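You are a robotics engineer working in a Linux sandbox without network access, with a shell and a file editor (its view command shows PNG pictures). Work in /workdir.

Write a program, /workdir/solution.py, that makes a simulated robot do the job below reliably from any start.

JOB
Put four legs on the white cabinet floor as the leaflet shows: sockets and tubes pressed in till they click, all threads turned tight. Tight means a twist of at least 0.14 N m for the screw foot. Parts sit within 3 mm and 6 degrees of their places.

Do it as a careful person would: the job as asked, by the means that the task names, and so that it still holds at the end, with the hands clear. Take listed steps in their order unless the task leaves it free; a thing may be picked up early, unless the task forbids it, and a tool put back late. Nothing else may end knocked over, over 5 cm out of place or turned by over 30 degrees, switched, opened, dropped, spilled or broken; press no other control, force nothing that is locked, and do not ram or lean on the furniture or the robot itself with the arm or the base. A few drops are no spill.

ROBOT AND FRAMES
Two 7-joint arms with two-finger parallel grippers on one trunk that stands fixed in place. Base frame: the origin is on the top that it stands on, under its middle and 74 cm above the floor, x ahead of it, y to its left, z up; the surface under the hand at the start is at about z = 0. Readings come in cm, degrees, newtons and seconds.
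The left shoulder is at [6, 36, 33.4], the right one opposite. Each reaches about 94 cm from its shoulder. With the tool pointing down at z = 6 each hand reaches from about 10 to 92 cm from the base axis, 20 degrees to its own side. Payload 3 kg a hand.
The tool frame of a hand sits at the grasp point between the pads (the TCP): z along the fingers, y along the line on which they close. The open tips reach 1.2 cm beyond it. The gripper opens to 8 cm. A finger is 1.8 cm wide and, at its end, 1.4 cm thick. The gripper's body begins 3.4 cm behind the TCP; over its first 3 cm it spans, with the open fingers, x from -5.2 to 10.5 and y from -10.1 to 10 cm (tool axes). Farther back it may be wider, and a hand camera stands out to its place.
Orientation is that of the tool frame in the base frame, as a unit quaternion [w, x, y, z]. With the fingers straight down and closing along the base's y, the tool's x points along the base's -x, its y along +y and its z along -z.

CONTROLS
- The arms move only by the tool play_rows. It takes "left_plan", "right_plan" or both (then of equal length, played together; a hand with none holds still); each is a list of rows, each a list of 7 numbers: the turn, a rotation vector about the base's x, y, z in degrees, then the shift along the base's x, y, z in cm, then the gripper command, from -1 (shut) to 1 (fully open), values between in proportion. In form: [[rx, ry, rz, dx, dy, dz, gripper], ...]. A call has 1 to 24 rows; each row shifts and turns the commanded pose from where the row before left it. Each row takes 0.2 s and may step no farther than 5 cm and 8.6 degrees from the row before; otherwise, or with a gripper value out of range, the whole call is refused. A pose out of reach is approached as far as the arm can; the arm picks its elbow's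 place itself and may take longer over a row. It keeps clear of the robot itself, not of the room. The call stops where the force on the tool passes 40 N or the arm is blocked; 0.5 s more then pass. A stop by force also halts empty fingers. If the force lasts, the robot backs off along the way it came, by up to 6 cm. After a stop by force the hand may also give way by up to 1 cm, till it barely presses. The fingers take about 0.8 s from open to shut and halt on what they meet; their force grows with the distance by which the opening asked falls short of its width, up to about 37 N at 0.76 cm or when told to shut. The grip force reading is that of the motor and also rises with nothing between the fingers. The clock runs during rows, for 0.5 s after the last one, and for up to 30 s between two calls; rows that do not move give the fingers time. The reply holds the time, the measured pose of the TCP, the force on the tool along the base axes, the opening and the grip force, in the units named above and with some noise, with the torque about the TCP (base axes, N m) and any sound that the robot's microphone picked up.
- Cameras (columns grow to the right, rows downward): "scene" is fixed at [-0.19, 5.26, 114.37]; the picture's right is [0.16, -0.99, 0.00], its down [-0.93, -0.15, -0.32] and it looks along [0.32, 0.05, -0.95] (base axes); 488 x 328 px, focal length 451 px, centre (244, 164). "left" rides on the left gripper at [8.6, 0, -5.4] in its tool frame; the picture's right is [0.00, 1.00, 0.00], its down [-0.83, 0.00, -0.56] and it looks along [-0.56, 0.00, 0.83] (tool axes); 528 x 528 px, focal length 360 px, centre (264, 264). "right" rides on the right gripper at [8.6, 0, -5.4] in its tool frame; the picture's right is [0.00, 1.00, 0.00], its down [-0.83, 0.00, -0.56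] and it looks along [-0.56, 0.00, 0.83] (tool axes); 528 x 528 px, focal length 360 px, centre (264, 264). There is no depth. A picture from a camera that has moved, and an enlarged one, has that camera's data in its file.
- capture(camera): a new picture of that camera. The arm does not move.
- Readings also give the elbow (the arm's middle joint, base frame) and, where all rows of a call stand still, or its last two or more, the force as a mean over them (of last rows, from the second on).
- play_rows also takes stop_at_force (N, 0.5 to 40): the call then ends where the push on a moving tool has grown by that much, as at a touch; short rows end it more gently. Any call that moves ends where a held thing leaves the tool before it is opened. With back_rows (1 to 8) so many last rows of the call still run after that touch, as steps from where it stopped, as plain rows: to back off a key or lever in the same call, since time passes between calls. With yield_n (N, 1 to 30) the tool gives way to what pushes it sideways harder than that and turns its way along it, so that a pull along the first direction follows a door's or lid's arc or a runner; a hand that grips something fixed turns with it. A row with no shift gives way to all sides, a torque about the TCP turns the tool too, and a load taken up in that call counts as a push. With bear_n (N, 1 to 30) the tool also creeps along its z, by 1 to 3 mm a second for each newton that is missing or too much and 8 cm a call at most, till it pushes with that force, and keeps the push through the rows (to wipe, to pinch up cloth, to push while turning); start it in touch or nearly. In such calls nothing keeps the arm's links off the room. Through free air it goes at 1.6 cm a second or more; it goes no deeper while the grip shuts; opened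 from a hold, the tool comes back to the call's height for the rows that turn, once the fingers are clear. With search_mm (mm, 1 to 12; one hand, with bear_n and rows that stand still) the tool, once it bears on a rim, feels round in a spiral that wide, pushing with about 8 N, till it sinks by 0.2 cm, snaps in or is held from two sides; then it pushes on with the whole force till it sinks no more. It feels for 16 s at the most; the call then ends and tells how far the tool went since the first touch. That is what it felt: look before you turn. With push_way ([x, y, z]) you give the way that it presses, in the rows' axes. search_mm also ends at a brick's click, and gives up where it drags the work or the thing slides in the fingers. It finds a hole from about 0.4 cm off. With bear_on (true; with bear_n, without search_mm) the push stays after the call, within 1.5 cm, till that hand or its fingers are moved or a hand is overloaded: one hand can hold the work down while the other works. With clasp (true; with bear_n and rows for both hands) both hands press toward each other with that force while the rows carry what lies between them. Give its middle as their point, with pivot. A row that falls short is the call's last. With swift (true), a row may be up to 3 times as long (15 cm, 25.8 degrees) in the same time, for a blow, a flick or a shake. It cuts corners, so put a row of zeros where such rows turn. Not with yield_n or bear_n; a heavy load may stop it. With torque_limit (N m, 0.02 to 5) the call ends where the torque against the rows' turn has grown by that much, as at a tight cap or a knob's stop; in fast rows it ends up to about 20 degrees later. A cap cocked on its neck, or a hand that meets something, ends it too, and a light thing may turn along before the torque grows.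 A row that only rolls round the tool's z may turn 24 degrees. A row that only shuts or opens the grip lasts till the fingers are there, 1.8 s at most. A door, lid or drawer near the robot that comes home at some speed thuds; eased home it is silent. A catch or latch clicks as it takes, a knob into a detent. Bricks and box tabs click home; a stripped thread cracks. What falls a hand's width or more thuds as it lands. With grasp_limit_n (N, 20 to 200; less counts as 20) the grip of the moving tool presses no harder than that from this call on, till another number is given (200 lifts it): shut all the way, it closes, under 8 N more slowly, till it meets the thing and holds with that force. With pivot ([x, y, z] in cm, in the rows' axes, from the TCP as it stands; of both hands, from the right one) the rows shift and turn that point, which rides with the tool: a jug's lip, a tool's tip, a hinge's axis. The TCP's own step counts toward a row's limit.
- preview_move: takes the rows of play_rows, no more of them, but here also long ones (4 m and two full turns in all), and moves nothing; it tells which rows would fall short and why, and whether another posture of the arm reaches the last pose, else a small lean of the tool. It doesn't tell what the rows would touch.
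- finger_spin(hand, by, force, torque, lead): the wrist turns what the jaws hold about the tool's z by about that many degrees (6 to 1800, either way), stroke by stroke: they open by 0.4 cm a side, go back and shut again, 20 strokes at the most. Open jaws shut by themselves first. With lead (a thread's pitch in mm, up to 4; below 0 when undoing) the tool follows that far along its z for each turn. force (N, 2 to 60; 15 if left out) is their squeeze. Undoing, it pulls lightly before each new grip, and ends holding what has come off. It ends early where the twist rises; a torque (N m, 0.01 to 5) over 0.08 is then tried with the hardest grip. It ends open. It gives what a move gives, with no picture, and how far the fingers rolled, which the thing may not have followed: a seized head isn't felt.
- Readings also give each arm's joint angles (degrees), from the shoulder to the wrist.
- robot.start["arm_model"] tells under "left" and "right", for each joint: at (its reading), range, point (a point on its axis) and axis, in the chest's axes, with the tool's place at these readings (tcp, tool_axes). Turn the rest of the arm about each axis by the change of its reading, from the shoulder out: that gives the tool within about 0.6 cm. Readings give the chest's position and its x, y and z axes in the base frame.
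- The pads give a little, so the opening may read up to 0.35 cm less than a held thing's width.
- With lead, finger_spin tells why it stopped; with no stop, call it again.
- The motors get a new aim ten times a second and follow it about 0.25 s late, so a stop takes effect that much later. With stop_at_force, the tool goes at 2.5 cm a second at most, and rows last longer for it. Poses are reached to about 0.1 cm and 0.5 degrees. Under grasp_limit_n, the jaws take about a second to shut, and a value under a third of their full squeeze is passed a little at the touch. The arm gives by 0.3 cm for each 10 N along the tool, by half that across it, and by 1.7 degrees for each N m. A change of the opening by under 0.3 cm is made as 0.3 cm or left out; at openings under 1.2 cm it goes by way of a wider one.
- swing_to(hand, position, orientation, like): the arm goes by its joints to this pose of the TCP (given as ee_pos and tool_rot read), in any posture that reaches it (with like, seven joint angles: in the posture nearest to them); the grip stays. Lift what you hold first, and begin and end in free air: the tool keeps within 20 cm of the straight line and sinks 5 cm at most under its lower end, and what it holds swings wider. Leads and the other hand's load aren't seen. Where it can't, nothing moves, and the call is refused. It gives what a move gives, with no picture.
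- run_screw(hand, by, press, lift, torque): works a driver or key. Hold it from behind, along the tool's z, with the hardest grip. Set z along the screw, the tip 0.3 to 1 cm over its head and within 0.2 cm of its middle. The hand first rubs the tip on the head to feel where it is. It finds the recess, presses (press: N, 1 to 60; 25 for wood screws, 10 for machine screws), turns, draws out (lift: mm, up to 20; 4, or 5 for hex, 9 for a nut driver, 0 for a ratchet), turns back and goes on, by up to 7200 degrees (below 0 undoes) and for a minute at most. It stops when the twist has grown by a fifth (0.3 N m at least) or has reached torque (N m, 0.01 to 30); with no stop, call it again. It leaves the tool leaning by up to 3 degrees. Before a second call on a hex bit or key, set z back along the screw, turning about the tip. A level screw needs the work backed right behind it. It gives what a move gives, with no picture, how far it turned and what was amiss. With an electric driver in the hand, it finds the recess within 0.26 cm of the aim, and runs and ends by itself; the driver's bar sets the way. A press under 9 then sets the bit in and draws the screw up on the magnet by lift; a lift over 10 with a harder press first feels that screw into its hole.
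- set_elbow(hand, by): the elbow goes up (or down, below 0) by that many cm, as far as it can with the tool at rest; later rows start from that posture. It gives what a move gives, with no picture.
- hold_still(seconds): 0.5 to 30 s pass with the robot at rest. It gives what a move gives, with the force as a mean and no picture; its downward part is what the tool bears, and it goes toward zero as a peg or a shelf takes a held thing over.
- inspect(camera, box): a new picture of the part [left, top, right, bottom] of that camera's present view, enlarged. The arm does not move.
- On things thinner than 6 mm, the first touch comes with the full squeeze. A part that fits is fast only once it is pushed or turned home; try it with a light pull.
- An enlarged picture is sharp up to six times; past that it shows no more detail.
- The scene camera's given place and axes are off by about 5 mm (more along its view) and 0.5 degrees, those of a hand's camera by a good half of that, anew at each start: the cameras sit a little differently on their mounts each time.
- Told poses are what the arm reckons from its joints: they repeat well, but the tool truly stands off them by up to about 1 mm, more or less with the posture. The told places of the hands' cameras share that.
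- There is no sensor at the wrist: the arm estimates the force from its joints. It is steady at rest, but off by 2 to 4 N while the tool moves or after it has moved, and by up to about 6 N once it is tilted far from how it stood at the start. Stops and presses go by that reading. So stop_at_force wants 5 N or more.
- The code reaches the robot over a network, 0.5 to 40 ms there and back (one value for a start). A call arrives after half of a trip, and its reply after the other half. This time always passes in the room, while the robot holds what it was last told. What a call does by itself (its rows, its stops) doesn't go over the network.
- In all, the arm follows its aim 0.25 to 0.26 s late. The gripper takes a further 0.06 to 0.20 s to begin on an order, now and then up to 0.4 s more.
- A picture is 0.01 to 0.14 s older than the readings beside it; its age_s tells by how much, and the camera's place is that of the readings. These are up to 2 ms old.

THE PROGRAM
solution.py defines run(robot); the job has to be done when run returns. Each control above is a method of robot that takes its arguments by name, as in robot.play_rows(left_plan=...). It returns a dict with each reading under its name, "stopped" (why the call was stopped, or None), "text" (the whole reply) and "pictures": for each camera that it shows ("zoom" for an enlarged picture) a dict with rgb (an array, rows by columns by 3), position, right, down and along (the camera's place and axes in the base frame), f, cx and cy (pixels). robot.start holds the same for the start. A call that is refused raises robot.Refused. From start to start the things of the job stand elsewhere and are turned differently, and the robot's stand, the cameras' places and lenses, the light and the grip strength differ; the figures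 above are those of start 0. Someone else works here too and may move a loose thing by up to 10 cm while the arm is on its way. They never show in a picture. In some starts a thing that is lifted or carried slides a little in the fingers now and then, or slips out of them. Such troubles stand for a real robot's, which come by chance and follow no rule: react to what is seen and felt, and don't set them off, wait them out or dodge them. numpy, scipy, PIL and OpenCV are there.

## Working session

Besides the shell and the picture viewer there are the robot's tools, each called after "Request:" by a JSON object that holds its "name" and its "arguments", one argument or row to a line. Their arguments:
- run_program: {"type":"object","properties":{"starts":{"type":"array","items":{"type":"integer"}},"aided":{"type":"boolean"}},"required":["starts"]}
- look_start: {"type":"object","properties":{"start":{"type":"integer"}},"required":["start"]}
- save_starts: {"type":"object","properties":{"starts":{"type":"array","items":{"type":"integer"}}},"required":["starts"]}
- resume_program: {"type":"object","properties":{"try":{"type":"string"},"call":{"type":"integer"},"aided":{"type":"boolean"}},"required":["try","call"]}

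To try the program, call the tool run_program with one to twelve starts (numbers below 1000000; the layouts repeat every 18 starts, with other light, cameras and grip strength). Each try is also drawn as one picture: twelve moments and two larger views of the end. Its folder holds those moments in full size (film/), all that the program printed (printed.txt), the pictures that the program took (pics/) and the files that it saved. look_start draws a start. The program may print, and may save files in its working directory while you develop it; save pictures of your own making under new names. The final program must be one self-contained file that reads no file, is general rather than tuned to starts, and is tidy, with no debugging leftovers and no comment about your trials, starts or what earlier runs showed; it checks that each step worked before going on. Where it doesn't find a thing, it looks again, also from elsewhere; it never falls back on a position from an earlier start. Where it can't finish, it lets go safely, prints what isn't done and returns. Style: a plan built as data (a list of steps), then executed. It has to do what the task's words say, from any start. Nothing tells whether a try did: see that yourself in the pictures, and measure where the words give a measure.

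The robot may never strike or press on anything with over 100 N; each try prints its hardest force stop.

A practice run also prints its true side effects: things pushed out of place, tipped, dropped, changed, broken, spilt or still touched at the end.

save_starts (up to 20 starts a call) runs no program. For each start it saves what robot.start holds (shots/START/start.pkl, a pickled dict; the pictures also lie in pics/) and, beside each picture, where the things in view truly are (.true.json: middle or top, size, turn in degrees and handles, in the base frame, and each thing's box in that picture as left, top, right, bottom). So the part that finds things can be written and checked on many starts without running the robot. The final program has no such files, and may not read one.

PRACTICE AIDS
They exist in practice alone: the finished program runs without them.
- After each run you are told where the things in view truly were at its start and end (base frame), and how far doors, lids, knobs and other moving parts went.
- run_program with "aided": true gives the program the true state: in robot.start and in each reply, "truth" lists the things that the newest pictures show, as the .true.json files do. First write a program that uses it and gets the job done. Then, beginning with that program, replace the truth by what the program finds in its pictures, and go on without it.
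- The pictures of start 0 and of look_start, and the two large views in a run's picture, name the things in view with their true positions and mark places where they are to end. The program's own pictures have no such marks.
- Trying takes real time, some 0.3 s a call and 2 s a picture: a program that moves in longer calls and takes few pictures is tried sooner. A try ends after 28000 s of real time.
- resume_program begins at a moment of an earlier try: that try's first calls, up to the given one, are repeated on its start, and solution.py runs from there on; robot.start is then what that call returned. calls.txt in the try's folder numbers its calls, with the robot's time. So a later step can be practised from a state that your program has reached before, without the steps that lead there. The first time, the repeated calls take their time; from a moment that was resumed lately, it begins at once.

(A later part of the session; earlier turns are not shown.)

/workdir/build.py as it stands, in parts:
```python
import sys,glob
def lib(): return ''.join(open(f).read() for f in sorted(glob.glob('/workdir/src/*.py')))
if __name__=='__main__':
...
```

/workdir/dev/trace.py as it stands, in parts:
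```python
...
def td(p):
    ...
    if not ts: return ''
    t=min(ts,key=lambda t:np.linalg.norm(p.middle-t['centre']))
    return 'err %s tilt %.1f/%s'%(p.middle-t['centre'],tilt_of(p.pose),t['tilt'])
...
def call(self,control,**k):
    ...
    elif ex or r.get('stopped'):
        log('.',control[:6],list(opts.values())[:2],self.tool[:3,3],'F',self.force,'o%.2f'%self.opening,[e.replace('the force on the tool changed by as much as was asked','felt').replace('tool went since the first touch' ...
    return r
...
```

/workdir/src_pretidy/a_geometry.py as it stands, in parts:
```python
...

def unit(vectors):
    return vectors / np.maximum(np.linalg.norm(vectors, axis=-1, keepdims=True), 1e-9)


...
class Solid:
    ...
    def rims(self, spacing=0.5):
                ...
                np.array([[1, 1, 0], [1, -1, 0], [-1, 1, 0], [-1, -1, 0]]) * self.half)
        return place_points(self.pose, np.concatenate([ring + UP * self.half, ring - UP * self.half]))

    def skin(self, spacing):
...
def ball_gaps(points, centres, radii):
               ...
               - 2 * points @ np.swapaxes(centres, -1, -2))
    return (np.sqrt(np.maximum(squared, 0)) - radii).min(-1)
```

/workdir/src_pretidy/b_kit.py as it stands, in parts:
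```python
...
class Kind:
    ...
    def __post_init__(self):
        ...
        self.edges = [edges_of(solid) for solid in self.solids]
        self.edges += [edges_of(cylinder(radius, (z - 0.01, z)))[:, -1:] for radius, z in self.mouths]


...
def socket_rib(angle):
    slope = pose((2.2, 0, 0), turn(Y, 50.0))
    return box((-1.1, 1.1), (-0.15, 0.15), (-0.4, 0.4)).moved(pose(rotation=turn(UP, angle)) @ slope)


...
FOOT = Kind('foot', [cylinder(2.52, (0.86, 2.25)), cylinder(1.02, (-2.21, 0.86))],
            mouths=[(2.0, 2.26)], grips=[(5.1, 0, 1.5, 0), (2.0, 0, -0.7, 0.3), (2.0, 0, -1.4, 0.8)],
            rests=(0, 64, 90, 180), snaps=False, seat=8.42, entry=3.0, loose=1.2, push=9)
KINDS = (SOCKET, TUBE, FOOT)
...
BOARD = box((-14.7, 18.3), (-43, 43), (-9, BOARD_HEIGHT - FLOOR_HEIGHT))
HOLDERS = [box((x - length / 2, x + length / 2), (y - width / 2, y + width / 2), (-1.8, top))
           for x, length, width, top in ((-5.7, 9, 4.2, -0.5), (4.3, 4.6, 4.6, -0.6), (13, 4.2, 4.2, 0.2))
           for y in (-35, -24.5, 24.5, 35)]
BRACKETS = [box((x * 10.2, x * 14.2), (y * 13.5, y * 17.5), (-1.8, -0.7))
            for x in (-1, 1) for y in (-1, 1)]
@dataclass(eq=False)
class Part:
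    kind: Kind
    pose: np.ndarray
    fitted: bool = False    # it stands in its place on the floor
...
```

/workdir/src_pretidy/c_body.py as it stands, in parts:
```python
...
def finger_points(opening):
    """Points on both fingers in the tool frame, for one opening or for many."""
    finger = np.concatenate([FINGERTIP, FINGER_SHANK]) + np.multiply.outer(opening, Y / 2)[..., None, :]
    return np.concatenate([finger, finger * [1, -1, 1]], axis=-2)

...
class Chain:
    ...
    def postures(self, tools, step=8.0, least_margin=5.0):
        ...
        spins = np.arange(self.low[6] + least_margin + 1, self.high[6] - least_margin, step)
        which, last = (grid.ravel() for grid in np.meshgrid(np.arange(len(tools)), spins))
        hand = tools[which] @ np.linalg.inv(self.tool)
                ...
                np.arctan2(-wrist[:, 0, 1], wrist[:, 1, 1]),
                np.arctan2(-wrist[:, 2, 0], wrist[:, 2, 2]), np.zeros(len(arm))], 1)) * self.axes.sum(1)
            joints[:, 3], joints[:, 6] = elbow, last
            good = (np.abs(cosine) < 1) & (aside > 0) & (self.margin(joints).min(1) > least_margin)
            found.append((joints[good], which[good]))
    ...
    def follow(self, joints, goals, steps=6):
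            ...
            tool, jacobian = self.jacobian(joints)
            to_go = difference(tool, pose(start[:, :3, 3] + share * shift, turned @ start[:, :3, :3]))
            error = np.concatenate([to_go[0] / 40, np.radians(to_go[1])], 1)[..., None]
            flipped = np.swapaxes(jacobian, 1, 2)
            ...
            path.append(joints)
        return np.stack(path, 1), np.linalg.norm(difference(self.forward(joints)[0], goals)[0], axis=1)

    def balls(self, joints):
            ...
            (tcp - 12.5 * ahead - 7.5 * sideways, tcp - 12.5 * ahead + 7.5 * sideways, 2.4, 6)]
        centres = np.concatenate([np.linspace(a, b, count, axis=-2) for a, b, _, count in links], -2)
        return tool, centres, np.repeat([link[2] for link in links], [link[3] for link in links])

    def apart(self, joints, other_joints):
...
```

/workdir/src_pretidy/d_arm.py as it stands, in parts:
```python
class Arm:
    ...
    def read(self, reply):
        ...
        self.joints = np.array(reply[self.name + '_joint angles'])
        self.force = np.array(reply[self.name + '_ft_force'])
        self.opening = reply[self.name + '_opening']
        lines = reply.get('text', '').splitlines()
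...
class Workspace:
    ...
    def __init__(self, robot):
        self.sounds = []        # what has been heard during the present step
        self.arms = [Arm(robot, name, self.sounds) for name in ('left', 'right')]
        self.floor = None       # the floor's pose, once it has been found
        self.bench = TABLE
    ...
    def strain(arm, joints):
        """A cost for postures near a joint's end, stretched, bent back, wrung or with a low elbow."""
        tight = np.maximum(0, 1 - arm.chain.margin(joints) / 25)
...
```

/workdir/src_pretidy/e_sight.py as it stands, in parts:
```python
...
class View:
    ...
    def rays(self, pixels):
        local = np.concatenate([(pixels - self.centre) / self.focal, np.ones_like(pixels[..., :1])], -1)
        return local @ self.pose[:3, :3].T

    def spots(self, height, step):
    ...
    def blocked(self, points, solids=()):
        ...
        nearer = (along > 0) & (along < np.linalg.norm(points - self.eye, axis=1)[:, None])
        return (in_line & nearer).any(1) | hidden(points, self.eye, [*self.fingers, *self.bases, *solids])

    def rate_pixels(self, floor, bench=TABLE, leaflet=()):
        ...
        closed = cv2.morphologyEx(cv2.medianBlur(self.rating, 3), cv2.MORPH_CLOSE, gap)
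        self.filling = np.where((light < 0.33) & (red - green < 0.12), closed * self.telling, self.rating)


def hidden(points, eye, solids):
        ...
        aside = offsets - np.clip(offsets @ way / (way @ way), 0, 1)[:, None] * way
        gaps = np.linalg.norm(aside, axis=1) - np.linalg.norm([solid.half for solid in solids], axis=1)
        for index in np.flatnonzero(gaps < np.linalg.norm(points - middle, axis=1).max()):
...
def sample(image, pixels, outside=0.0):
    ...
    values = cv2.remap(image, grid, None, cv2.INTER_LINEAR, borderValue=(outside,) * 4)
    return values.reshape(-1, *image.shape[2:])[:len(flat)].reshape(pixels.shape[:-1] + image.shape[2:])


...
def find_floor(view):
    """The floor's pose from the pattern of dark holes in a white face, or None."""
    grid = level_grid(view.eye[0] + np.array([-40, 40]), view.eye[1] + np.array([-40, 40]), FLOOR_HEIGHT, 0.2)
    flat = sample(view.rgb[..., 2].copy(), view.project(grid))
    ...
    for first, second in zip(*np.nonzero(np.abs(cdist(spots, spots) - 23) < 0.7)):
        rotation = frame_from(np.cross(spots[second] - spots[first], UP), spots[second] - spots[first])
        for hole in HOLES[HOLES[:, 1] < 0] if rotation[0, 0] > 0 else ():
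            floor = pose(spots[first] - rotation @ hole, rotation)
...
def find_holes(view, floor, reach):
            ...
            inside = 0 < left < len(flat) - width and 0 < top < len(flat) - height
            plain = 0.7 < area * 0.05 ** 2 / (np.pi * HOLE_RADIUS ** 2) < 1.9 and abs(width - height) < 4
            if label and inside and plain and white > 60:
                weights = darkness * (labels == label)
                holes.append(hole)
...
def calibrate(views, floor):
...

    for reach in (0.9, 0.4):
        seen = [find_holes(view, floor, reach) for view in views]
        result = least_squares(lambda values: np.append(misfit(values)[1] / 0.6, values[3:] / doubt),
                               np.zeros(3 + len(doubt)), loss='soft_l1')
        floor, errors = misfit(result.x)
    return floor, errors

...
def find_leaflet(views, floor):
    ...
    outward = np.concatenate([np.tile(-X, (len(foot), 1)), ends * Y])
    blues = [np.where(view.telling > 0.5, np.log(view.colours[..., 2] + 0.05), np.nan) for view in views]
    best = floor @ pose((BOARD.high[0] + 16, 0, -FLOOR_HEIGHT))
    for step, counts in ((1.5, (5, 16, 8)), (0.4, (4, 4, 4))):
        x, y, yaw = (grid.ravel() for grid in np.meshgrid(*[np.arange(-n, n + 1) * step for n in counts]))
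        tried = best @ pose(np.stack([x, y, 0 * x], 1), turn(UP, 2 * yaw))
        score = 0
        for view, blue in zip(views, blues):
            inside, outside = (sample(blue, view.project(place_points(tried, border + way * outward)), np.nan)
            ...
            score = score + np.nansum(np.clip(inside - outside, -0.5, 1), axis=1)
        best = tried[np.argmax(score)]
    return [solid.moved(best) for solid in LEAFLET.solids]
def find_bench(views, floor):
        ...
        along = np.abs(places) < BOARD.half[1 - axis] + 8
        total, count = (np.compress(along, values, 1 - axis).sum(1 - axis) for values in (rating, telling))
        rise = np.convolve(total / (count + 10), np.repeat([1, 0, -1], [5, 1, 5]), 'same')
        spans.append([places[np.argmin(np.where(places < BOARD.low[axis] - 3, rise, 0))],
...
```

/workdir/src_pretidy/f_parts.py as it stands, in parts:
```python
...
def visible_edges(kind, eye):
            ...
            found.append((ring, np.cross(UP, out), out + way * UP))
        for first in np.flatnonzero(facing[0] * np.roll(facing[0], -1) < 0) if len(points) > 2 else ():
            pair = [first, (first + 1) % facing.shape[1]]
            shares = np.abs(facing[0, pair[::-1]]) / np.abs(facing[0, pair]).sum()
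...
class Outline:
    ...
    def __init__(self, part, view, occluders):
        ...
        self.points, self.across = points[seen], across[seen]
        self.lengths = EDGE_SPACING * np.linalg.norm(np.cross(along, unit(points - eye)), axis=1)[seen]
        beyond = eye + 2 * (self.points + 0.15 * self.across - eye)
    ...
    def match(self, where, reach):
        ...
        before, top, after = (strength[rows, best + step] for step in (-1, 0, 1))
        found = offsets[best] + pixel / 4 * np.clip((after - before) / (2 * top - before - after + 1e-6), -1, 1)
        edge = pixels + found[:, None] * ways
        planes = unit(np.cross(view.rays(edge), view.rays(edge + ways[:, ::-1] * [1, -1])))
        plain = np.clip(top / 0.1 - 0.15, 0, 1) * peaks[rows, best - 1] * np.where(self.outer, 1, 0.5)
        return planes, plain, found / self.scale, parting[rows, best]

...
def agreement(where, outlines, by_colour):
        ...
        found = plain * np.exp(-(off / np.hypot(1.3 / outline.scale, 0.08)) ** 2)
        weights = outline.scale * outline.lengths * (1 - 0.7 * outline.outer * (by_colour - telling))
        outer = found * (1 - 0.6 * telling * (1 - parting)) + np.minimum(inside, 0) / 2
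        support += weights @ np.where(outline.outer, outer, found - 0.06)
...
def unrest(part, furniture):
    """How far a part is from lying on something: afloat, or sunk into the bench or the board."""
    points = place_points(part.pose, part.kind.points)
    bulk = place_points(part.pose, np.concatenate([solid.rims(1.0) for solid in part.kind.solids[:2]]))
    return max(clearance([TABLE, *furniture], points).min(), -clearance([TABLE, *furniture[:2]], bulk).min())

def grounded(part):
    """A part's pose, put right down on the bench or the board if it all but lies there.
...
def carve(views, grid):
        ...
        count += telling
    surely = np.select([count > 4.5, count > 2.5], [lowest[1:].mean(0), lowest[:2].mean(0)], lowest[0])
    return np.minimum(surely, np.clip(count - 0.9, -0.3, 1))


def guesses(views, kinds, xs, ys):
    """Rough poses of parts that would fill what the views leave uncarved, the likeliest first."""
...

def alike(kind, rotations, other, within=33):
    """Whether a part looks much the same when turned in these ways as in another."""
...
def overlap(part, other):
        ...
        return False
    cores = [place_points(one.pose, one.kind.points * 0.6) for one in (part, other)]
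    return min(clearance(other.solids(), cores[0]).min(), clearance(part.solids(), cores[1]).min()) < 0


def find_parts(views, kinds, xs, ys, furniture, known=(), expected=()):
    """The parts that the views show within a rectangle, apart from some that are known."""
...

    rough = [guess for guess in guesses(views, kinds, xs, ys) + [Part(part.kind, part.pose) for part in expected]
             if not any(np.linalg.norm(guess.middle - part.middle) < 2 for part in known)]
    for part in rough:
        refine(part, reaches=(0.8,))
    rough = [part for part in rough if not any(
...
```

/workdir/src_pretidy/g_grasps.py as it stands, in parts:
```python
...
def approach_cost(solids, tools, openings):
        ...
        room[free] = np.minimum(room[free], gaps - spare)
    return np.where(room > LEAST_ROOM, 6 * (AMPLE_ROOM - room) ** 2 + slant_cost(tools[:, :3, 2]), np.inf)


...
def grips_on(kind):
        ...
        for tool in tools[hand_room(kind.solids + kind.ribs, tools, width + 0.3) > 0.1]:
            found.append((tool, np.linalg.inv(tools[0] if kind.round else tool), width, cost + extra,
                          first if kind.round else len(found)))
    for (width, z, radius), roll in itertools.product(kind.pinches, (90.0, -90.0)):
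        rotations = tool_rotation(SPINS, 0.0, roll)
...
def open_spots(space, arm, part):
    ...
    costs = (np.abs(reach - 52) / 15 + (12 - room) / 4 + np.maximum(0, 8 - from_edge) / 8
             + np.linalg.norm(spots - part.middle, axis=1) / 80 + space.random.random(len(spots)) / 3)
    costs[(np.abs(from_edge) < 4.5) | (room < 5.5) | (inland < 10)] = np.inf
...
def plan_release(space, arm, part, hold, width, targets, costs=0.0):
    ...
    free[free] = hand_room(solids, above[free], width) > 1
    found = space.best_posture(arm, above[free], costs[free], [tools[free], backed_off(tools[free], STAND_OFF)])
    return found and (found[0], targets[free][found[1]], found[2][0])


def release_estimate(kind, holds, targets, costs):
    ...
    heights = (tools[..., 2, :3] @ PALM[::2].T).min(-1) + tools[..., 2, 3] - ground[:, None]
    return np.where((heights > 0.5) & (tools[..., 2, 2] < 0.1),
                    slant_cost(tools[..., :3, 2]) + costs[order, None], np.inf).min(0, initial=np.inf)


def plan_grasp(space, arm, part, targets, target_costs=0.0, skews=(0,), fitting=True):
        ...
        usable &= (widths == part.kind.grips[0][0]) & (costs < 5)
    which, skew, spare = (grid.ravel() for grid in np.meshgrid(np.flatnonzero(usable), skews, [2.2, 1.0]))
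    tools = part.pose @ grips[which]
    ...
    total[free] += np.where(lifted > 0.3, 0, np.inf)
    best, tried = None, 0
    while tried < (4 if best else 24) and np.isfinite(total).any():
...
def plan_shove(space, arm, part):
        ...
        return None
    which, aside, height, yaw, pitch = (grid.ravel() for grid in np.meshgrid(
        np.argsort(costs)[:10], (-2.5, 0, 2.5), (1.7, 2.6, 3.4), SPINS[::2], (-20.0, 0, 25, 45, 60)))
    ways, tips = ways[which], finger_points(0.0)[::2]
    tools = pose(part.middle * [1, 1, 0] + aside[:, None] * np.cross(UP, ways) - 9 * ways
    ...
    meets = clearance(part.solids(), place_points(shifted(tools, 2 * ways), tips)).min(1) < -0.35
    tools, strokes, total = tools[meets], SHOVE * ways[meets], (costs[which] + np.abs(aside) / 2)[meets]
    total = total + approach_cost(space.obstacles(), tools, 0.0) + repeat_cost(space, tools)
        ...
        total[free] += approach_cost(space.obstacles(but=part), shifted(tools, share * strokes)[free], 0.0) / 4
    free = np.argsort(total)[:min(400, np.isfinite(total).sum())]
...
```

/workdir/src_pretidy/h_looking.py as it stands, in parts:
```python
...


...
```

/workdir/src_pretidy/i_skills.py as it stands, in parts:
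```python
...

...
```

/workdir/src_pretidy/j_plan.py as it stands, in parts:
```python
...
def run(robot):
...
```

```bash
cd /workdir && export OMP_NUM_THREADS=1 && cat > t_reg.py <<'E'
"""t_reg.py : prints numbers that a mere tidying must not change"""
exec(open('dev/replay.py').read())
np.set_printoptions(precision=3)
for name in ('032_start130','032_start137'):
    r=Run(name); n=next(k for k,v in enumerate(r.views) if v['state']['parts']); w=r.space(n); vs=[r.view(k,w)[1] for k in range(1,n)]
    fl=find_floor(r.view(0,w)[1]); print(fl[:2].ravel()); fl,err=calibrate(vs,fl); print(fl[:2].ravel(),len(err),white_of(vs,fl))
    print(find_leaflet(vs,fl)[2].pose[:2].ravel()); b=find_bench(vs,fl); print(b.low,b.high)
    w.parts=[]; print(note_parts(w,vs))
    for p in w.parts: print(p.kind.name,p.pose[:3,2:].ravel(),round(p.quality,3))
    for k,v in enumerate(r.views):
        if v['by']=='reach_for' and k<60:
            w=r.space(k); vs=[r.view(j,w)[1] for j in (k-2,k-1,k)]; p=min(w.loose(),key=lambda p:np.linalg.norm(p.middle-vs[-1].tool[:3,3]))
            try: print(k,recognise(w,p,vs),p.pose[:3,2:].ravel())
            except Setback as e: print(k,e)
        if v['by']=='look_at_load' and k<45:
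            w,view=r.view(k); take_view=lambda *a:view; print(k,round(look_at_load(w,view.arm),3),view.arm.hold[:3,2:].ravel())
for i in (5,6):
    w=world(DATA[i])
    for p in w.loose([TUBE,SOCKET]):
        g=choose_grasp(w,[p],p.kind,homes(w,p.kind,LEG_PLACES[0])); print(g and (g.arm.name,round(g.cost,3),round(g.opening,3),g.posture,g.stroke,w.route(g.arm,g.posture).sum(0)))
E
python t_reg.py > a.txt 2>&1; tail -3 a.txt; wc -l a.txt
python - <<'E'
from ed import *
import re,glob
A,B,C,D,E,F,G,H,I,J=[f.split('/')[-1] for f in sorted(glob.glob('src/*.py'))]
# ---- geometry
sub(A,'''def unit(vectors):
    return vectors / np.maximum(np.linalg.norm(vectors, axis=-1, keepdims=True), 1e-9)
''','''def length(vectors):
    return np.linalg.norm(vectors, axis=-1)


def unit(vectors):
    return vectors / np.maximum(length(vectors), 1e-9)[..., None]


def combine(*choices):
    """Every combination of some choices, as one flat array for each of them."""
    return [grid.ravel() for grid in np.meshgrid(*choices)]
''')
sub(A,"""        return place_points(self.pose, np.concatenate([ring + UP * self.half, ring - UP * self.half]))
""","""        end = UP * self.half
        return place_points(self.pose, np.concatenate([ring + end, ring - end]))
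""")
sub(A,"    return (np.sqrt(np.maximum(squared, 0)) - radii).min(-1)\n\n","    return (np.sqrt(np.maximum(squared, 0)) - radii).min(-1)\n")
# ---- kit
sub(B,"""        self.edges += [edges_of(cylinder(radius, (z - 0.01, z)))[:, -1:] for radius, z in self.mouths]
""","""        for radius, z in self.mouths:
            self.edges.append(edges_of(cylinder(radius, (z - 0.01, z)))[:, -1:])
""")
sub(B,"""    slope = pose((2.2, 0, 0), turn(Y, 50.0))
    return box((-1.1, 1.1), (-0.15, 0.15), (-0.4, 0.4)).moved(pose(rotation=turn(UP, angle)) @ slope)
""","""    sloping = pose(rotation=turn(UP, angle)) @ pose((2.2, 0, 0), turn(Y, 50.0))
    return box((-1.1, 1.1), (-0.15, 0.15), (-0.4, 0.4)).moved(sloping)
""")
sub(B,"mouths=[(2.0, 2.26)], grips=","mouths=[(2.0, 2.26)],\n            grips=")
between(B,"HOLDERS =","BRACKETS =","""HOLDERS = [box((x - long / 2, x + long / 2), (y - wide / 2, y + wide / 2), (-1.8, top))
           for x, long, wide, top in [(-5.7, 9, 4.2, -0.5), (4.3, 4.6, 4.6, -0.6),
                                      (13, 4.2, 4.2, 0.2)]
           for y in (-35, -24.5, 24.5, 35)]
""")
sub(B,"""class Part:
    kind""",'''class Part:
    """One piece of the kit, where it is thought to be."""
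    kind''')
# ---- body
sub(C,"""    finger = np.concatenate([FINGERTIP, FINGER_SHANK]) + np.multiply.outer(opening, Y / 2)[..., None, :]
""","""    outward = np.multiply.outer(opening, Y / 2)[..., None, :]
    finger = np.concatenate([FINGERTIP, FINGER_SHANK]) + outward
""")
sub(C,"""                np.arctan2(-wrist[:, 2, 0], wrist[:, 2, 2]), np.zeros(len(arm))], 1)) * self.axes.sum(1)
""","""                np.arctan2(-wrist[:, 2, 0], wrist[:, 2, 2]), np.zeros(len(arm))], 1))
            joints *= self.axes.sum(1)
""")
sub(C,"""            to_go = difference(tool, pose(start[:, :3, 3] + share * shift, turned @ start[:, :3, :3]))
""","""            aim = pose(start[:, :3, 3] + share * shift, turned @ start[:, :3, :3])
            to_go = difference(tool, aim)
""")
sub(C,"np.linalg.norm(difference(self.forward(joints)[0], goals)[0], axis=1)","length(difference(self.forward(joints)[0], goals)[0])")
sub(C,"""        centres = np.concatenate([np.linspace(a, b, count, axis=-2) for a, b, _, count in links], -2)
        return tool, centres, np.repeat([link[2] for link in links], [link[3] for link in links])
""","""        starts, ends, radii, counts = zip(*links)
        centres = [np.linspace(*link, axis=-2) for link in zip(starts, ends, counts)]
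        return tool, np.concatenate(centres, -2), np.repeat(radii, counts)
""")
sub(C,"(grid.ravel() for grid in np.meshgrid(np.arange(len(tools)), spins))","combine(np.arange(len(tools)), spins)")
# ---- arm
sub(D,"A cost for postures near a joint's end, stretched, bent back, wrung or with a low elbow.","A cost for postures near a joint's end, stretched, bent back, wrung or low.")
sub(D,"        self.force = np.array(reply[self.name + '_ft_force'])\n","")
# ---- sight
sub(E,"""        local = np.concatenate([(pixels - self.centre) / self.focal, np.ones_like(pixels[..., :1])], -1)
        return local @ self.pose[:3, :3].T
""","""        aside, ahead = (pixels - self.centre) / self.focal, np.ones_like(pixels[..., :1])
        return np.concatenate([aside, ahead], -1) @ self.pose[:3, :3].T
""")
sub(E,"""        return (in_line & nearer).any(1) | hidden(points, self.eye, [*self.fingers, *self.bases, *solids])
""","""        return ((in_line & nearer).any(1)
                | hidden(points, self.eye, [*self.fingers, *self.bases, *solids]))
""")
sub(E,"""        self.filling = np.where((light < 0.33) & (red - green < 0.12), closed * self.telling, self.rating)
""","""        dark = (light < 0.33) & (red - green < 0.12)
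        self.filling = np.where(dark, closed * self.telling, self.rating)
""")
sub(E,"np.linalg.norm(aside, axis=1) - np.linalg.norm([solid.half for solid in solids], axis=1)","length(aside) - length([solid.half for solid in solids])")
sub(E,"""    return values.reshape(-1, *image.shape[2:])[:len(flat)].reshape(pixels.shape[:-1] + image.shape[2:])
""","""    channels = image.shape[2:]
    return values.reshape(-1, *channels)[:len(flat)].reshape(pixels.shape[:-1] + channels)
""")
sub(E,"level_grid(view.eye[0] + np.array([-40, 40]), view.eye[1] + np.array([-40, 40]), FLOOR_HEIGHT, 0.2)","level_grid(*view.eye[:2, None] + [-40, 40], FLOOR_HEIGHT, 0.2)")
sub(E,"""        rotation = frame_from(np.cross(spots[second] - spots[first], UP), spots[second] - spots[first])
""","""        across = spots[second] - spots[first]
        rotation = frame_from(np.cross(across, UP), across)
""")
sub(E,"""            plain = 0.7 < area * 0.05 ** 2 / (np.pi * HOLE_RADIUS ** 2) < 1.9 and abs(width - height) < 4
            if label and inside and plain and white > 60:
""","""            size = area * 0.05 ** 2 / (np.pi * HOLE_RADIUS ** 2)
            if label and inside and 0.7 < size < 1.9 and abs(width - height) < 4 and white > 60:
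""")
sub(E,"""    for reach in (0.9, 0.4):
""","""    def weighed(values):
        return np.append(misfit(values)[1] / 0.6, values[3:] / doubt)

    for reach in (0.9, 0.4):
""")
sub(E,"""        result = least_squares(lambda values: np.append(misfit(values)[1] / 0.6, values[3:] / doubt),
                               np.zeros(3 + len(doubt)), loss='soft_l1')
        floor, errors = misfit(result.x)
""","""        floor, errors = misfit(least_squares(weighed, np.zeros(3 + len(doubt)), loss='soft_l1').x)
""")
sub(E,"""np.nan) for view in views]
""","""np.nan)
             for view in views]
""")
sub(E,"(grid.ravel() for grid in np.meshgrid(*[np.arange(-n, n + 1) * step for n in counts]))","combine(*[np.arange(-count, count + 1) * step for count in counts])")
between(E,"        score = 0\n","        best = tried[","""        lines = place_points(tried[:, None], np.array([border - step * outward,
                                                       border + step * outward]))
        score = 0
        for view, blue in zip(views, blues):
            inside, outside = np.moveaxis(sample(blue, view.project(lines), np.nan), 1, 0)
            score = score + np.nansum(np.clip(inside - outside, -0.5, 1), axis=1)
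""")
sub(E,".sum(1 - axis) for values in (rating, telling))",".sum(1 - axis)\n                        for values in (rating, telling))")
# ---- parts
sub(F,"""        for first in np.flatnonzero(facing[0] * np.roll(facing[0], -1) < 0) if len(points) > 2 else ():
""","""        grazed = facing[0] * np.roll(facing[0], -1) < 0
        for first in np.flatnonzero(grazed) if len(points) > 2 else ():
""")
sub(F,"np.linalg.norm(np.cross(along, unit(points - eye)), axis=1)[seen]","length(np.cross(along, unit(points - eye)))[seen]")
sub(F,"""        found = offsets[best] + pixel / 4 * np.clip((after - before) / (2 * top - before - after + 1e-6), -1, 1)
""","""        lean = np.clip((after - before) / (2 * top - before - after + 1e-6), -1, 1)
        found = offsets[best] + pixel / 4 * lean
""")
sub(F,"""        plain = np.clip(top / 0.1 - 0.15, 0, 1) * peaks[rows, best - 1] * np.where(self.outer, 1, 0.5)
        return planes, plain, found""","""        plain = np.clip(top / 0.1 - 0.15, 0, 1) * peaks[rows, best - 1]
        return planes, plain * np.where(self.outer, 1, 0.5), found""")
sub(F,"""        weights = outline.scale * outline.lengths * (1 - 0.7 * outline.outer * (by_colour - telling))
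""","""        unclear = outline.outer * (by_colour - telling)
        weights = outline.scale * outline.lengths * (1 - 0.7 * unclear)
""")
between(F,"    points = place_points(part.pose, part.kind.points)\n    bulk","def grounded(","""    bulk = np.concatenate([solid.rims(1.0) for solid in part.kind.solids[:2]])
    afloat = clearance([TABLE, *furniture], place_points(part.pose, part.kind.points)).min()
    sunk = -clearance([TABLE, *furniture[:2]], place_points(part.pose, bulk)).min()
    return max(afloat, sunk)


""")
sub(F,"""    surely = np.select([count > 4.5, count > 2.5], [lowest[1:].mean(0), lowest[:2].mean(0)], lowest[0])
""","""    surely = np.select([count > 4.5, count > 2.5], [lowest[1:].mean(0), lowest[:2].mean(0)],
                       lowest[0])
""")
between(F,"def guesses(","def alike(",'''def guesses(views, xs, ys):
    """Rough poses of parts that would fill what the views leave uncarved, the likeliest first."""
    rim = np.array([-11, 11]) * VOXEL
    plan = level_grid(xs + rim, ys + rim, 0, VOXEL).astype(np.float32)
    grid = plan[:, :, None] + (np.arange(24)[:, None] * VOXEL * UP).astype(np.float32)
    filled = carve(views, grid)
    solid_enough = cv2.blur(filled, (3, 3))[..., 2:14].max(2) > 0.3
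    seeds = np.argwhere(solid_enough[11:-11, 11:-11]) + 11
    levels = np.round(np.array([0, BOARD_HEIGHT, FLOOR_HEIGHT]) / VOXEL).astype(int)
    seeds = np.array([(*seed, level) for seed in seeds for level in levels], int).reshape(-1, 3)
    strides = np.array(filled.strides) // filled.itemsize
    places, starts, found = grid[tuple(seeds.T)], (seeds @ strides)[:, None, None], []
    for kind in KINDS if len(seeds) else ():
        tilts, rotations, voxels, heights = footprints(kind)
        scores = np.array([filled.ravel()[starts + shape @ strides].mean(2) @ [0.6, -0.4]
                           for shape in voxels])
        while (best := scores.max()) > 0.35:
            near = length((places - places[np.argmax(scores.max(0))])[:, :2]) < 3
            for tilt in np.repeat(kind.rests, 2):
                running = scores * np.outer(tilts == tilt, near)
                shape, seed = np.unravel_index(np.argmax(running), scores.shape)
                if tilts[shape] == tilt and near[seed] and scores[shape, seed] > best - 0.35:
                    where = pose(places[seed] + heights[shape] * UP, rotations[shape])
                    found.append(Part(kind, where, quality=scores[shape, seed]))
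                scores[np.ix_((tilts == tilt) & alike(kind, rotations, rotations[shape]), near)] = 0
            scores[:, near] = 0
    return unbeaten(found, by=0.35, within=3.5)


def unbeaten(parts, by, within):
    """Those of some rival guesses that have no far better one close by."""
    return [part for part in parts if not any(
        other.quality > part.quality + by and length(other.middle - part.middle) < within
        for other in parts)]


''')
sub(F,"""    cores = [place_points(one.pose, one.kind.points * 0.6) for one in (part, other)]
    return min(clearance(other.solids(), cores[0]).min(), clearance(part.solids(), cores[1]).min()) < 0
""","""    return any(clearance(two.solids(), place_points(one.pose, one.kind.points * 0.6)).min() < 0
               for one, two in ((part, other), (other, part)))
""")
sub(F,"def find_parts(views, kinds, xs,","def find_parts(views, xs,")
between(F,"    rough = [guess for guess","    for part in rough:\n        refine(part, reaches=(0.5","""    rough = guesses(views, xs, ys) + [Part(part.kind, part.pose) for part in expected]
    rough = [part for part in rough if all(length(part.middle - one.middle) >= 2 for one in known)]
    for part in rough:
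        refine(part, reaches=(0.8,))
    rough = unbeaten(rough, by=0.3, within=3)
""")
sub(H,"find_parts(views, KINDS, ","find_parts(views, ",2)
# ---- grasps
sub(G,"""    return np.where(room > LEAST_ROOM, 6 * (AMPLE_ROOM - room) ** 2 + slant_cost(tools[:, :3, 2]), np.inf)
""","""    cost = 6 * (AMPLE_ROOM - room) ** 2 + slant_cost(tools[:, :3, 2])
    return np.where(room > LEAST_ROOM, cost, np.inf)
""")
sub(G,"""            found.append((tool, np.linalg.inv(tools[0] if kind.round else tool), width, cost + extra,
                          first if kind.round else len(found)))
""","""            hold = np.linalg.inv(tools[0] if kind.round else tool)
            found.append((tool, hold, width, cost + extra, first if kind.round else len(found)))
""")
sub(G,"np.linalg.norm(spots - part.middle, axis=1) / 80","length(spots - part.middle) / 80")
sub(G,"""    found = space.best_posture(arm, above[free], costs[free], [tools[free], backed_off(tools[free], STAND_OFF)])
""","""    found = space.best_posture(arm, above[free], costs[free],
                               [tools[free], backed_off(tools[free], STAND_OFF)])
""")
sub(G,"""    return np.where((heights > 0.5) & (tools[..., 2, 2] < 0.1),
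                    slant_cost(tools[..., :3, 2]) + costs[order, None], np.inf).min(0, initial=np.inf)
""","""    total = slant_cost(tools[..., :3, 2]) + costs[order, None]
    return total.min(0, where=(heights > 0.5) & (tools[..., 2, 2] < 0.1), initial=np.inf)
""")
between(G,"    which, skew, spare =","    best, tried =","""    which, skew, spare = combine(np.flatnonzero(usable), skews, [2.2, 1.0])
    tools, angle = part.pose @ grips[which], np.radians(np.abs(skew))
    tools[:, :3, :3] = turn(UP, skew) @ tools[:, :3, :3]
    openings = np.minimum((widths[which] + 1.8 * np.sin(angle)) / np.cos(angle) + spare, 8)
    total = (costs[which] + onward[which] + np.abs(skew) / 10
             + approach_cost(space.obstacles(), tools, openings) + repeat_cost(space, tools))
    free = np.isfinite(total)
    lifted = shifted(tools[free], LIFT / 2 * UP)
    room = hand_room(space.obstacles(but=part), lifted, widths[which[free]])
    total[free] += np.where(room > 0.3, 0, np.inf)
""")
between(G,"    which, aside, height, yaw, pitch =","    ways, tips =","""    which, aside, height, yaw, pitch = combine(
        np.argsort(costs)[:10], (-2.5, 0, 2.5), (1.7, 2.6, 3.4), SPINS[::2], (-20.0, 0, 25, 45, 60))
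""")
between(G,"    tools, strokes, total = tools[meets]","    free = np.argsort(total)[:min(400","""    tools, strokes = tools[meets], SHOVE * ways[meets]
    total = ((costs[which] + np.abs(aside) / 2)[meets]
             + approach_cost(space.obstacles(), tools, 0.0) + repeat_cost(space, tools))
    for share in (0.15, 0.35, 0.65, 1):
        free = np.isfinite(total)
        under_way = shifted(tools, share * strokes)[free]
        total[free] += approach_cost(space.obstacles(but=part), under_way, 0.0) / 4
""")
# ---- looking
sub(H,"""    reached = space.aim_camera(arm, eye + 4 * ROUND_ABOUT, target, 1.5 * ROUND_ABOUT.any(1), **options)
    return [take_view(space, arm)] if reached else []
""","""    eyes, costs = eye + 4 * ROUND_ABOUT, 1.5 * ROUND_ABOUT.any(1)
    return [take_view(space, arm)] if space.aim_camera(arm, eyes, target, costs, **options) else []
""")
sub(H,"""    for along, across, pivot, spin in itertools.product(*[(0, -0.9, 0.9)] * 2, (0.0, -14, 14), spins):
""","""    slides, pivots = (0, -0.9, 0.9), (0.0, -14, 14)
    for along, across, pivot, spin in itertools.product(slides, slides, pivots, spins):
""")
# ---- skills
sub(I,"""        tight = arm.is_at(goal) and 'rose to the torque' in arm.call(
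            'finger_spin', hand=arm.name, by=540, lead=10 * THREAD_PITCH, torque=TIGHTENING_TORQUE)['text']
""","""        tight = arm.is_at(goal) and turn_down(arm)
""")
sub(I,"def screw_tight(",'''def turn_down(arm):
    """Turn what stands between the jaws for a turn and a half; tell whether it has come tight."""
    reply = arm.call('finger_spin', hand=arm.name, by=540, lead=10 * THREAD_PITCH,
                     torque=TIGHTENING_TORQUE)
    return 'rose to the torque' in reply['text']


def screw_tight(''')
# ---- plan
for k in ("socket', fit_part, (SOCKET, leg, press_home))","tube', fit_part, (TUBE, leg, press_home))","foot', fit_part, (FOOT, leg, screw_tight))"):
    sub(J,k+" for name",k+"\n      for name")
sub(J,"""    print(f'Not done: {"; ".join(not_done)}.' if not_done else 'All four legs are fitted and tight.')
""","""    if not_done:
        print(f'Not done: {"; ".join(not_done)}.')
    else:
        print('All four legs are fitted and tight.')
""")
# ---- plain norms along the last axis read better as lengths
import ast
for f in glob.glob('src/*.py'):
    s=open(f).read(); L=s.split('\n'); edits=[]
    for n in ast.walk(ast.parse(s)):
        if isinstance(n,ast.Call) and ast.unparse(n.func)=='np.linalg.norm' and n.lineno==n.end_lineno:
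            kw=ast.unparse(n.keywords[0].value) if n.keywords else None
            if kw in (None,'1','2'): edits.append((n.lineno-1,n.col_offset,n.end_col_offset,'length(%s)'%ast.get_source_segment(s,n.args[0])))
    for i,a,b,t in sorted(edits,reverse=True): L[i]=L[i][:a]+t+L[i][b:]
    open(f,'w').write('\n'.join(L))
sub('./dev/trace.py',"'F',self.force,","'F',np.array(r[self.name+'_ft_force']),")
E
grep -n "linalg.norm" src/*.py; awk 'length>100{print FILENAME":"FNR": "$0}' src/*.py; python t_reg.py > b.txt 2>&1; diff a.txt b.txt && echo SAME
```

```text
('right', np.float64(1.443), np.float64(5.6), array([ 73.477,  42.038,  -7.249,  84.589, -12.401,  56.826, -75.   ]), None, array([ 73.477,  42.038,  -7.249,  84.589, -12.401,  56.826, -75.   ]))
('left', np.float64(9.459), 0.0, array([ 37.523,  35.08 ,  36.309, 118.928, -11.708,  19.608, -43.   ]), array([7., 0., 0.]), array([ 37.523,  35.08 ,  36.309, 118.928, -11.708,  19.608, -43.   ]))
('right', np.float64(1.981), np.float64(5.6), array([-26.901,   4.426,  21.506, 143.821, -12.831,  61.13 , -11.   ]), None, array([-26.901,   4.426,  21.506, 143.821, -12.831,  61.13 , -11.   ]))
84 a.txt
src/a_geometry.py:34:    return np.linalg.norm(vectors, axis=-1)
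src/g_grasps.py:63:    return sum(3 * (np.linalg.norm((tools - miss)[:, :3] * [4, 0, 4, 1], axis=(1, 2)) < 2.5)
SAME
```

```bash
cd /workdir && export OMP_NUM_THREADS=1 && python - <<'E'
from ed import *
sub('j_plan.py',"        except Setback as setback:\n            print(f'Setback in","        except (Setback, ValueError) as setback:    # the latter: a picture with nothing to go by\n            print(f'Setback in")
E
grep -nE "\b(length|combine|clicks|free_stretch|unbeaten)\b *(=|,.* in )" src/*.py; python build.py; python -c "import ast;ast.parse(open('solution.py').read())"; wc -l solution.py; awk 'length>100' solution.py | wc -l; grep -nE "open\(|pickle|truth|import |print\(" solution.py; sed -n '/^# Fitting a part/,$p' solution.py; timeout 300 python t_dry.py 6 | tail -2
```

```text
2163 solution.py
0
9:import functools
10:import itertools
11:from dataclasses import dataclass, field
13:import cv2
14:import numpy as np
15:from scipy.optimize import least_squares
16:from scipy.sparse.csgraph import dijkstra
17:from scipy.spatial.distance import cdist
18:from scipy.spatial.transform import Rotation
1210:def footprint(kind, rotation):
1226:    rows = [(tilt, rotation, *footprint(kind, rotation))
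1535:def ways_into_the_open(space, part):
1552:    ways, costs, ground = ways_into_the_open(space, part)
2147:            print(f'Setback in "{step.name}": {setback}.')
2161:        print(f'Not done: {"; ".join(not_done)}.')
2163:        print('All four legs are fitted and tight.')
# Fitting a part
# --------------------------------------------------------------------------------------------

def offsets_from(places, where):
    """How far a pose is aside of a place and above it, and turned against the nearest one."""
    shift = where[:3, 3] - places[0, :3, 3]
    turned = length(difference(places, where)[1]).min()
    return length(shift[:2]), shift[2], tilt_of(where) if len(places) > 2 else turned


def stands_in(places, part):
    """Whether a part has gone into its place, be it fast or not."""
    _, above, turned = offsets_from(places, part.pose)
    aside = length((part.tip - places[0, :3, 3])[:2])
    return aside < 0.6 and -0.6 < above < 0.7 * part.kind.entry and turned < 14


def clicks(space):
    """How many more joints have clicked home than popped open during the present step."""
    heard = ' '.join(space.sounds)
    return heard.count('snap') + heard.count('click') - heard.count('pop')


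def push_in(arm, places, target):
    """Lower the load, feel for the hole if it meets a rim, and push it straight in."""
    part, kind = arm.load, arm.load.kind
    arm.move(holding_at(arm, target, kind.loose - 0.3), pace=0.25, stop_at_force=6)
    arm.check_load()
    if offsets_from(places, part.pose)[1] > 0.55 * kind.entry:
        arm.play(np.zeros((3, 6)), bear_n=10, search_mm=4, push_way=[0, 0, -1])
        arm.check_load()
    # A tilted part would bind, so it is set upright over the spot that its tip has found.
    found = shifted(target, (part.tip - target[:3, 3]) * [1, 1, 0])
    arm.move(holding_at(arm, found, offsets_from(places, part.pose)[1]))
    if stands_in(places, part):
        arm.move(holding_at(arm, found, kind.loose - 1.7), pace=0.12, stop_at_force=kind.push)
    arm.check_load()


def put_in(space, arm, places):
    """Put the load into its place, and push it home if it will go.

    What has gone in part of the way is let go: if it binds, a pull would lift the floor.
    """
    part, kind = arm.load, arm.load.kind
    for _ in range(3):
        target = carry(space, arm, places)
        for _ in range(3):
            arm.move(holding_at(arm, target, kind.entry + 0.7))
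            if look_at_load(space, arm) < 0.2:
                break
        arm.settle_at(holding_at(arm, target, kind.entry + 0.5))
        push_in(arm, places, target)
        part.fitted = kind.snaps and clicks(space) > 0
        if not part.fitted:
            look_at_load(space, arm)
        if part.fitted or stands_in(places, part):
            draw_back(arm, arm.opening + LET_GO)
            part.pose = shifted(target, 0 if part.fitted else kind.loose * UP)
            return part
        arm.move(shifted(arm.tool, (kind.entry + 2) * UP))
        arm.check_load()
    raise Setback(f'the {kind.name} did not go into its place')


def stand_over(space, part, places):
    """Bring a hand, fingers down, above a part that stands in its place, and look at it."""
    top = places[0, :3, 3] + (part.kind.loose + part.kind.points[:, 2].max()) * UP
    tools = pose(top + (STAND_OFF - 1) * UP, tool_rotation(SPINS[::3]))
    for arm in sorted(space.arms, key=lambda arm: -arm.chain.side * top[1]):
        found = space.best_posture(arm, tools, onward=[shifted(tools, -STAND_OFF * UP)])
        if found:
            break
    else:
        raise Setback(f'no hand can be brought over the {part.kind.name}')
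    space.travel(arm, found[2][0])
    arm.open_to(8)
    check_in_place(space, part, places, [take_view(space, arm)])
    return arm


def upright(tool):
    """The nearest rotation to the tool's that has the fingers straight down."""
    return frame_from(-UP, tool[:3, 0])[:, [1, 2, 0]]


def check_in_place(space, part, places, views):
    part.pose, part.quality = fit(part, views, space.things(but=part), STANDING_DOUBT, by_colour=0)
    if part.quality < BORNE_OUT or not stands_in(places, part):
        raise Setback(f'the {part.kind.name} was not seen standing in its place')


def press_home(space, part, places):
    """Press on a part's rim with the fingertips, harder each time, till the leg has clicked."""
    arm = stand_over(space, part, places)
    radius, rim = part.kind.mouths[0]
    above = pose(places[0, :3, 3] + (rim + 3.5) * UP, upright(arm.tool))
    arm.open_to(2 * radius - 0.7)
    for pace in (0.12, 0.25, 0.4):
        arm.settle_at(above, within=0.08)
        arm.move(shifted(above, -3 * UP), pace=0.3, stop_at_force=6)
        arm.move(shifted(arm.tool, -2.4 * UP), pace=pace, stop_at_force=40)
        arm.move(above)
        if home := clicks(space) >= int(part.kind.snaps):
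            break
    arm.move(shifted(above, 4 * UP))
    if not home:
        raise Setback(f'the press on the {part.kind.name} brought no click')


def turn_down(arm):
    """Turn what stands between the jaws for a turn and a half; tell whether it has come tight."""
    reply = arm.call('finger_spin', hand=arm.name, by=540, lead=10 * THREAD_PITCH,
                     torque=TIGHTENING_TORQUE)
    return 'rose to the torque' in reply['text']


def screw_tight(space, part, places):
    """Turn a foot down by its head till the twist rises, and see that it is right down.

    The elbow wanders as the wrist works, so the arm takes its stand anew between rounds.
    """
    width, _, head, _ = part.kind.grips[0]
    for _ in range(5):
        arm = stand_over(space, part, places)
        above = np.clip(offsets_from(places, part.pose)[1], 0, part.kind.loose)
        goal = pose(places[0, :3, 3] + (head + PAD_MIDDLE + above) * UP, upright(arm.tool))
        arm.open_to(width + 2)
        if not arm.move(goal, stop_at_force=10):
            arm.settle_at(goal)
        tight = arm.is_at(goal) and turn_down(arm)
        part.pose = shifted(part.pose, np.clip((arm.tool - goal)[2, 3], -above, 0) * UP)
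        draw_back(arm, width + 2.5)
        if tight:
            break
    check_in_place(space, part, places, [take_view(space, arm)])
    if not tight or offsets_from(places, part.pose)[1] > 0.45:
        raise Setback('the foot has not been turned right down and tight')
    if clicks(space) < 0:
        press_home(space, part, places)


def fit_part(space, kind, leg, fasten):
    """Bring a part of some kind to a leg, unless one stands there already, and make it fast."""
    places = homes(space, kind, leg)
    part = next((part for part in space.loose([kind]) if stands_in(places, part)), None)
    for _ in range(0 if part else 6):
        grasp = reach_for(space, kind, places)
        if grasp.stroke is not None:
            shove(space, grasp)
            continue
        pick_up(space, grasp)
        if grasp.fitting:
            part = put_in(space, grasp.arm, places)
            break
        lay_aside(space, grasp.arm)
    if not part:
        raise Setback(f'no {kind.name} came to lie so that it can be fitted')
    if not part.fitted:
        fasten(space, part, places)
        turned = length(difference(places, part.pose)[1])
        part.pose, part.fitted = places[np.argmin(turned)], True


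# --------------------------------------------------------------------------------------------
# The plan
# --------------------------------------------------------------------------------------------

SIGHT_DOUBT = 0.15


def check_legs(space):
    """Look at each leg from two sides and measure how its parts sit."""
    for name, leg in LEGS.items():
        parts = [part for part in space.parts
                 if part.fitted and stands_in(homes(space, part.kind, leg), part)]
        arm = space.arms[int(leg[1] < 0)]
        views = look_closely(space, arm, parts[1])
        for part in parts:
            where, quality = fit(part, views, space.things(but=part), STANDING_DOUBT, by_colour=0)
            aside, above, turned = offsets_from(homes(space, part.kind, leg), where)
            if quality < BORNE_OUT or max(aside, abs(above)) > 0.3 + SIGHT_DOUBT or turned > 6:
                raise Setback(f'the {part.kind.name} of the {name} leg was not seen to sit right')


def free_hands(space):
    """Lay down whatever a hand holds; where there is no better place, right below it."""
    for arm in space.arms:
        try:
            if arm.load:
                lay_aside(space, arm)
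        except Setback:
            if arm.load:
                arm.move(shifted(arm.tool, -arm.tool[2, 3] * UP), stop_at_force=6)
                draw_back(arm, arm.opening + LET_GO)


def withdraw(space):
    free_hands(space)
    for arm in sorted(space.arms, key=lambda arm: -np.abs(arm.joints - PARKED).max()):
        space.park(arm)


@dataclass
class Step:
    name: str
    action: object
    arguments: tuple = ()


PLAN = [
    Step('find the cabinet floor and the parts', take_bearings),
    *(Step(f'press in the {name} socket', fit_part, (SOCKET, leg, press_home))
      for name, leg in LEGS.items()),
    *(Step(f'press in the {name} tube', fit_part, (TUBE, leg, press_home))
      for name, leg in LEGS.items()),
    *(Step(f'screw in the {name} foot', fit_part, (FOOT, leg, screw_tight))
      for name, leg in LEGS.items()),
    Step('check the legs', check_legs),
]
ATTEMPTS = 7


def carry_out(space, step):
    """Try a step till it has worked; after a setback, begin with empty hands and a fresh look."""
    space.sounds.clear()
    for attempt in range(ATTEMPTS):
        try:
            if attempt and space.parts:
                free_hands(space)
                survey(space)
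            step.action(space, *step.arguments)
            return True
        except (Setback, ValueError) as setback:    # the latter: a picture with nothing to go by
            print(f'Setback in "{step.name}": {setback}.')
    return False


def run(robot):
    space, to_do = Workspace(robot), list(PLAN)
    while to_do and carry_out(space, to_do[0]):
        to_do.pop(0)
    not_done = [step.name for step in to_do]
    try:
        withdraw(space)
    except Setback as setback:
        not_done.append(f'draw the arms back ({setback})')
    if not_done:
        print(f'Not done: {"; ".join(not_done)}.')
    else:
        print('All four legs are fitted and tight.')
    tube [ 33. -27.  10.] left c8.8 z1.0 s0.5 p90 slant30 o4.4 ASIDE
    {'hops': 119, 'ease': 0, 'views': 12, 'cost': np.float64(40.0), 'screw': 'rlll'} 57s
```

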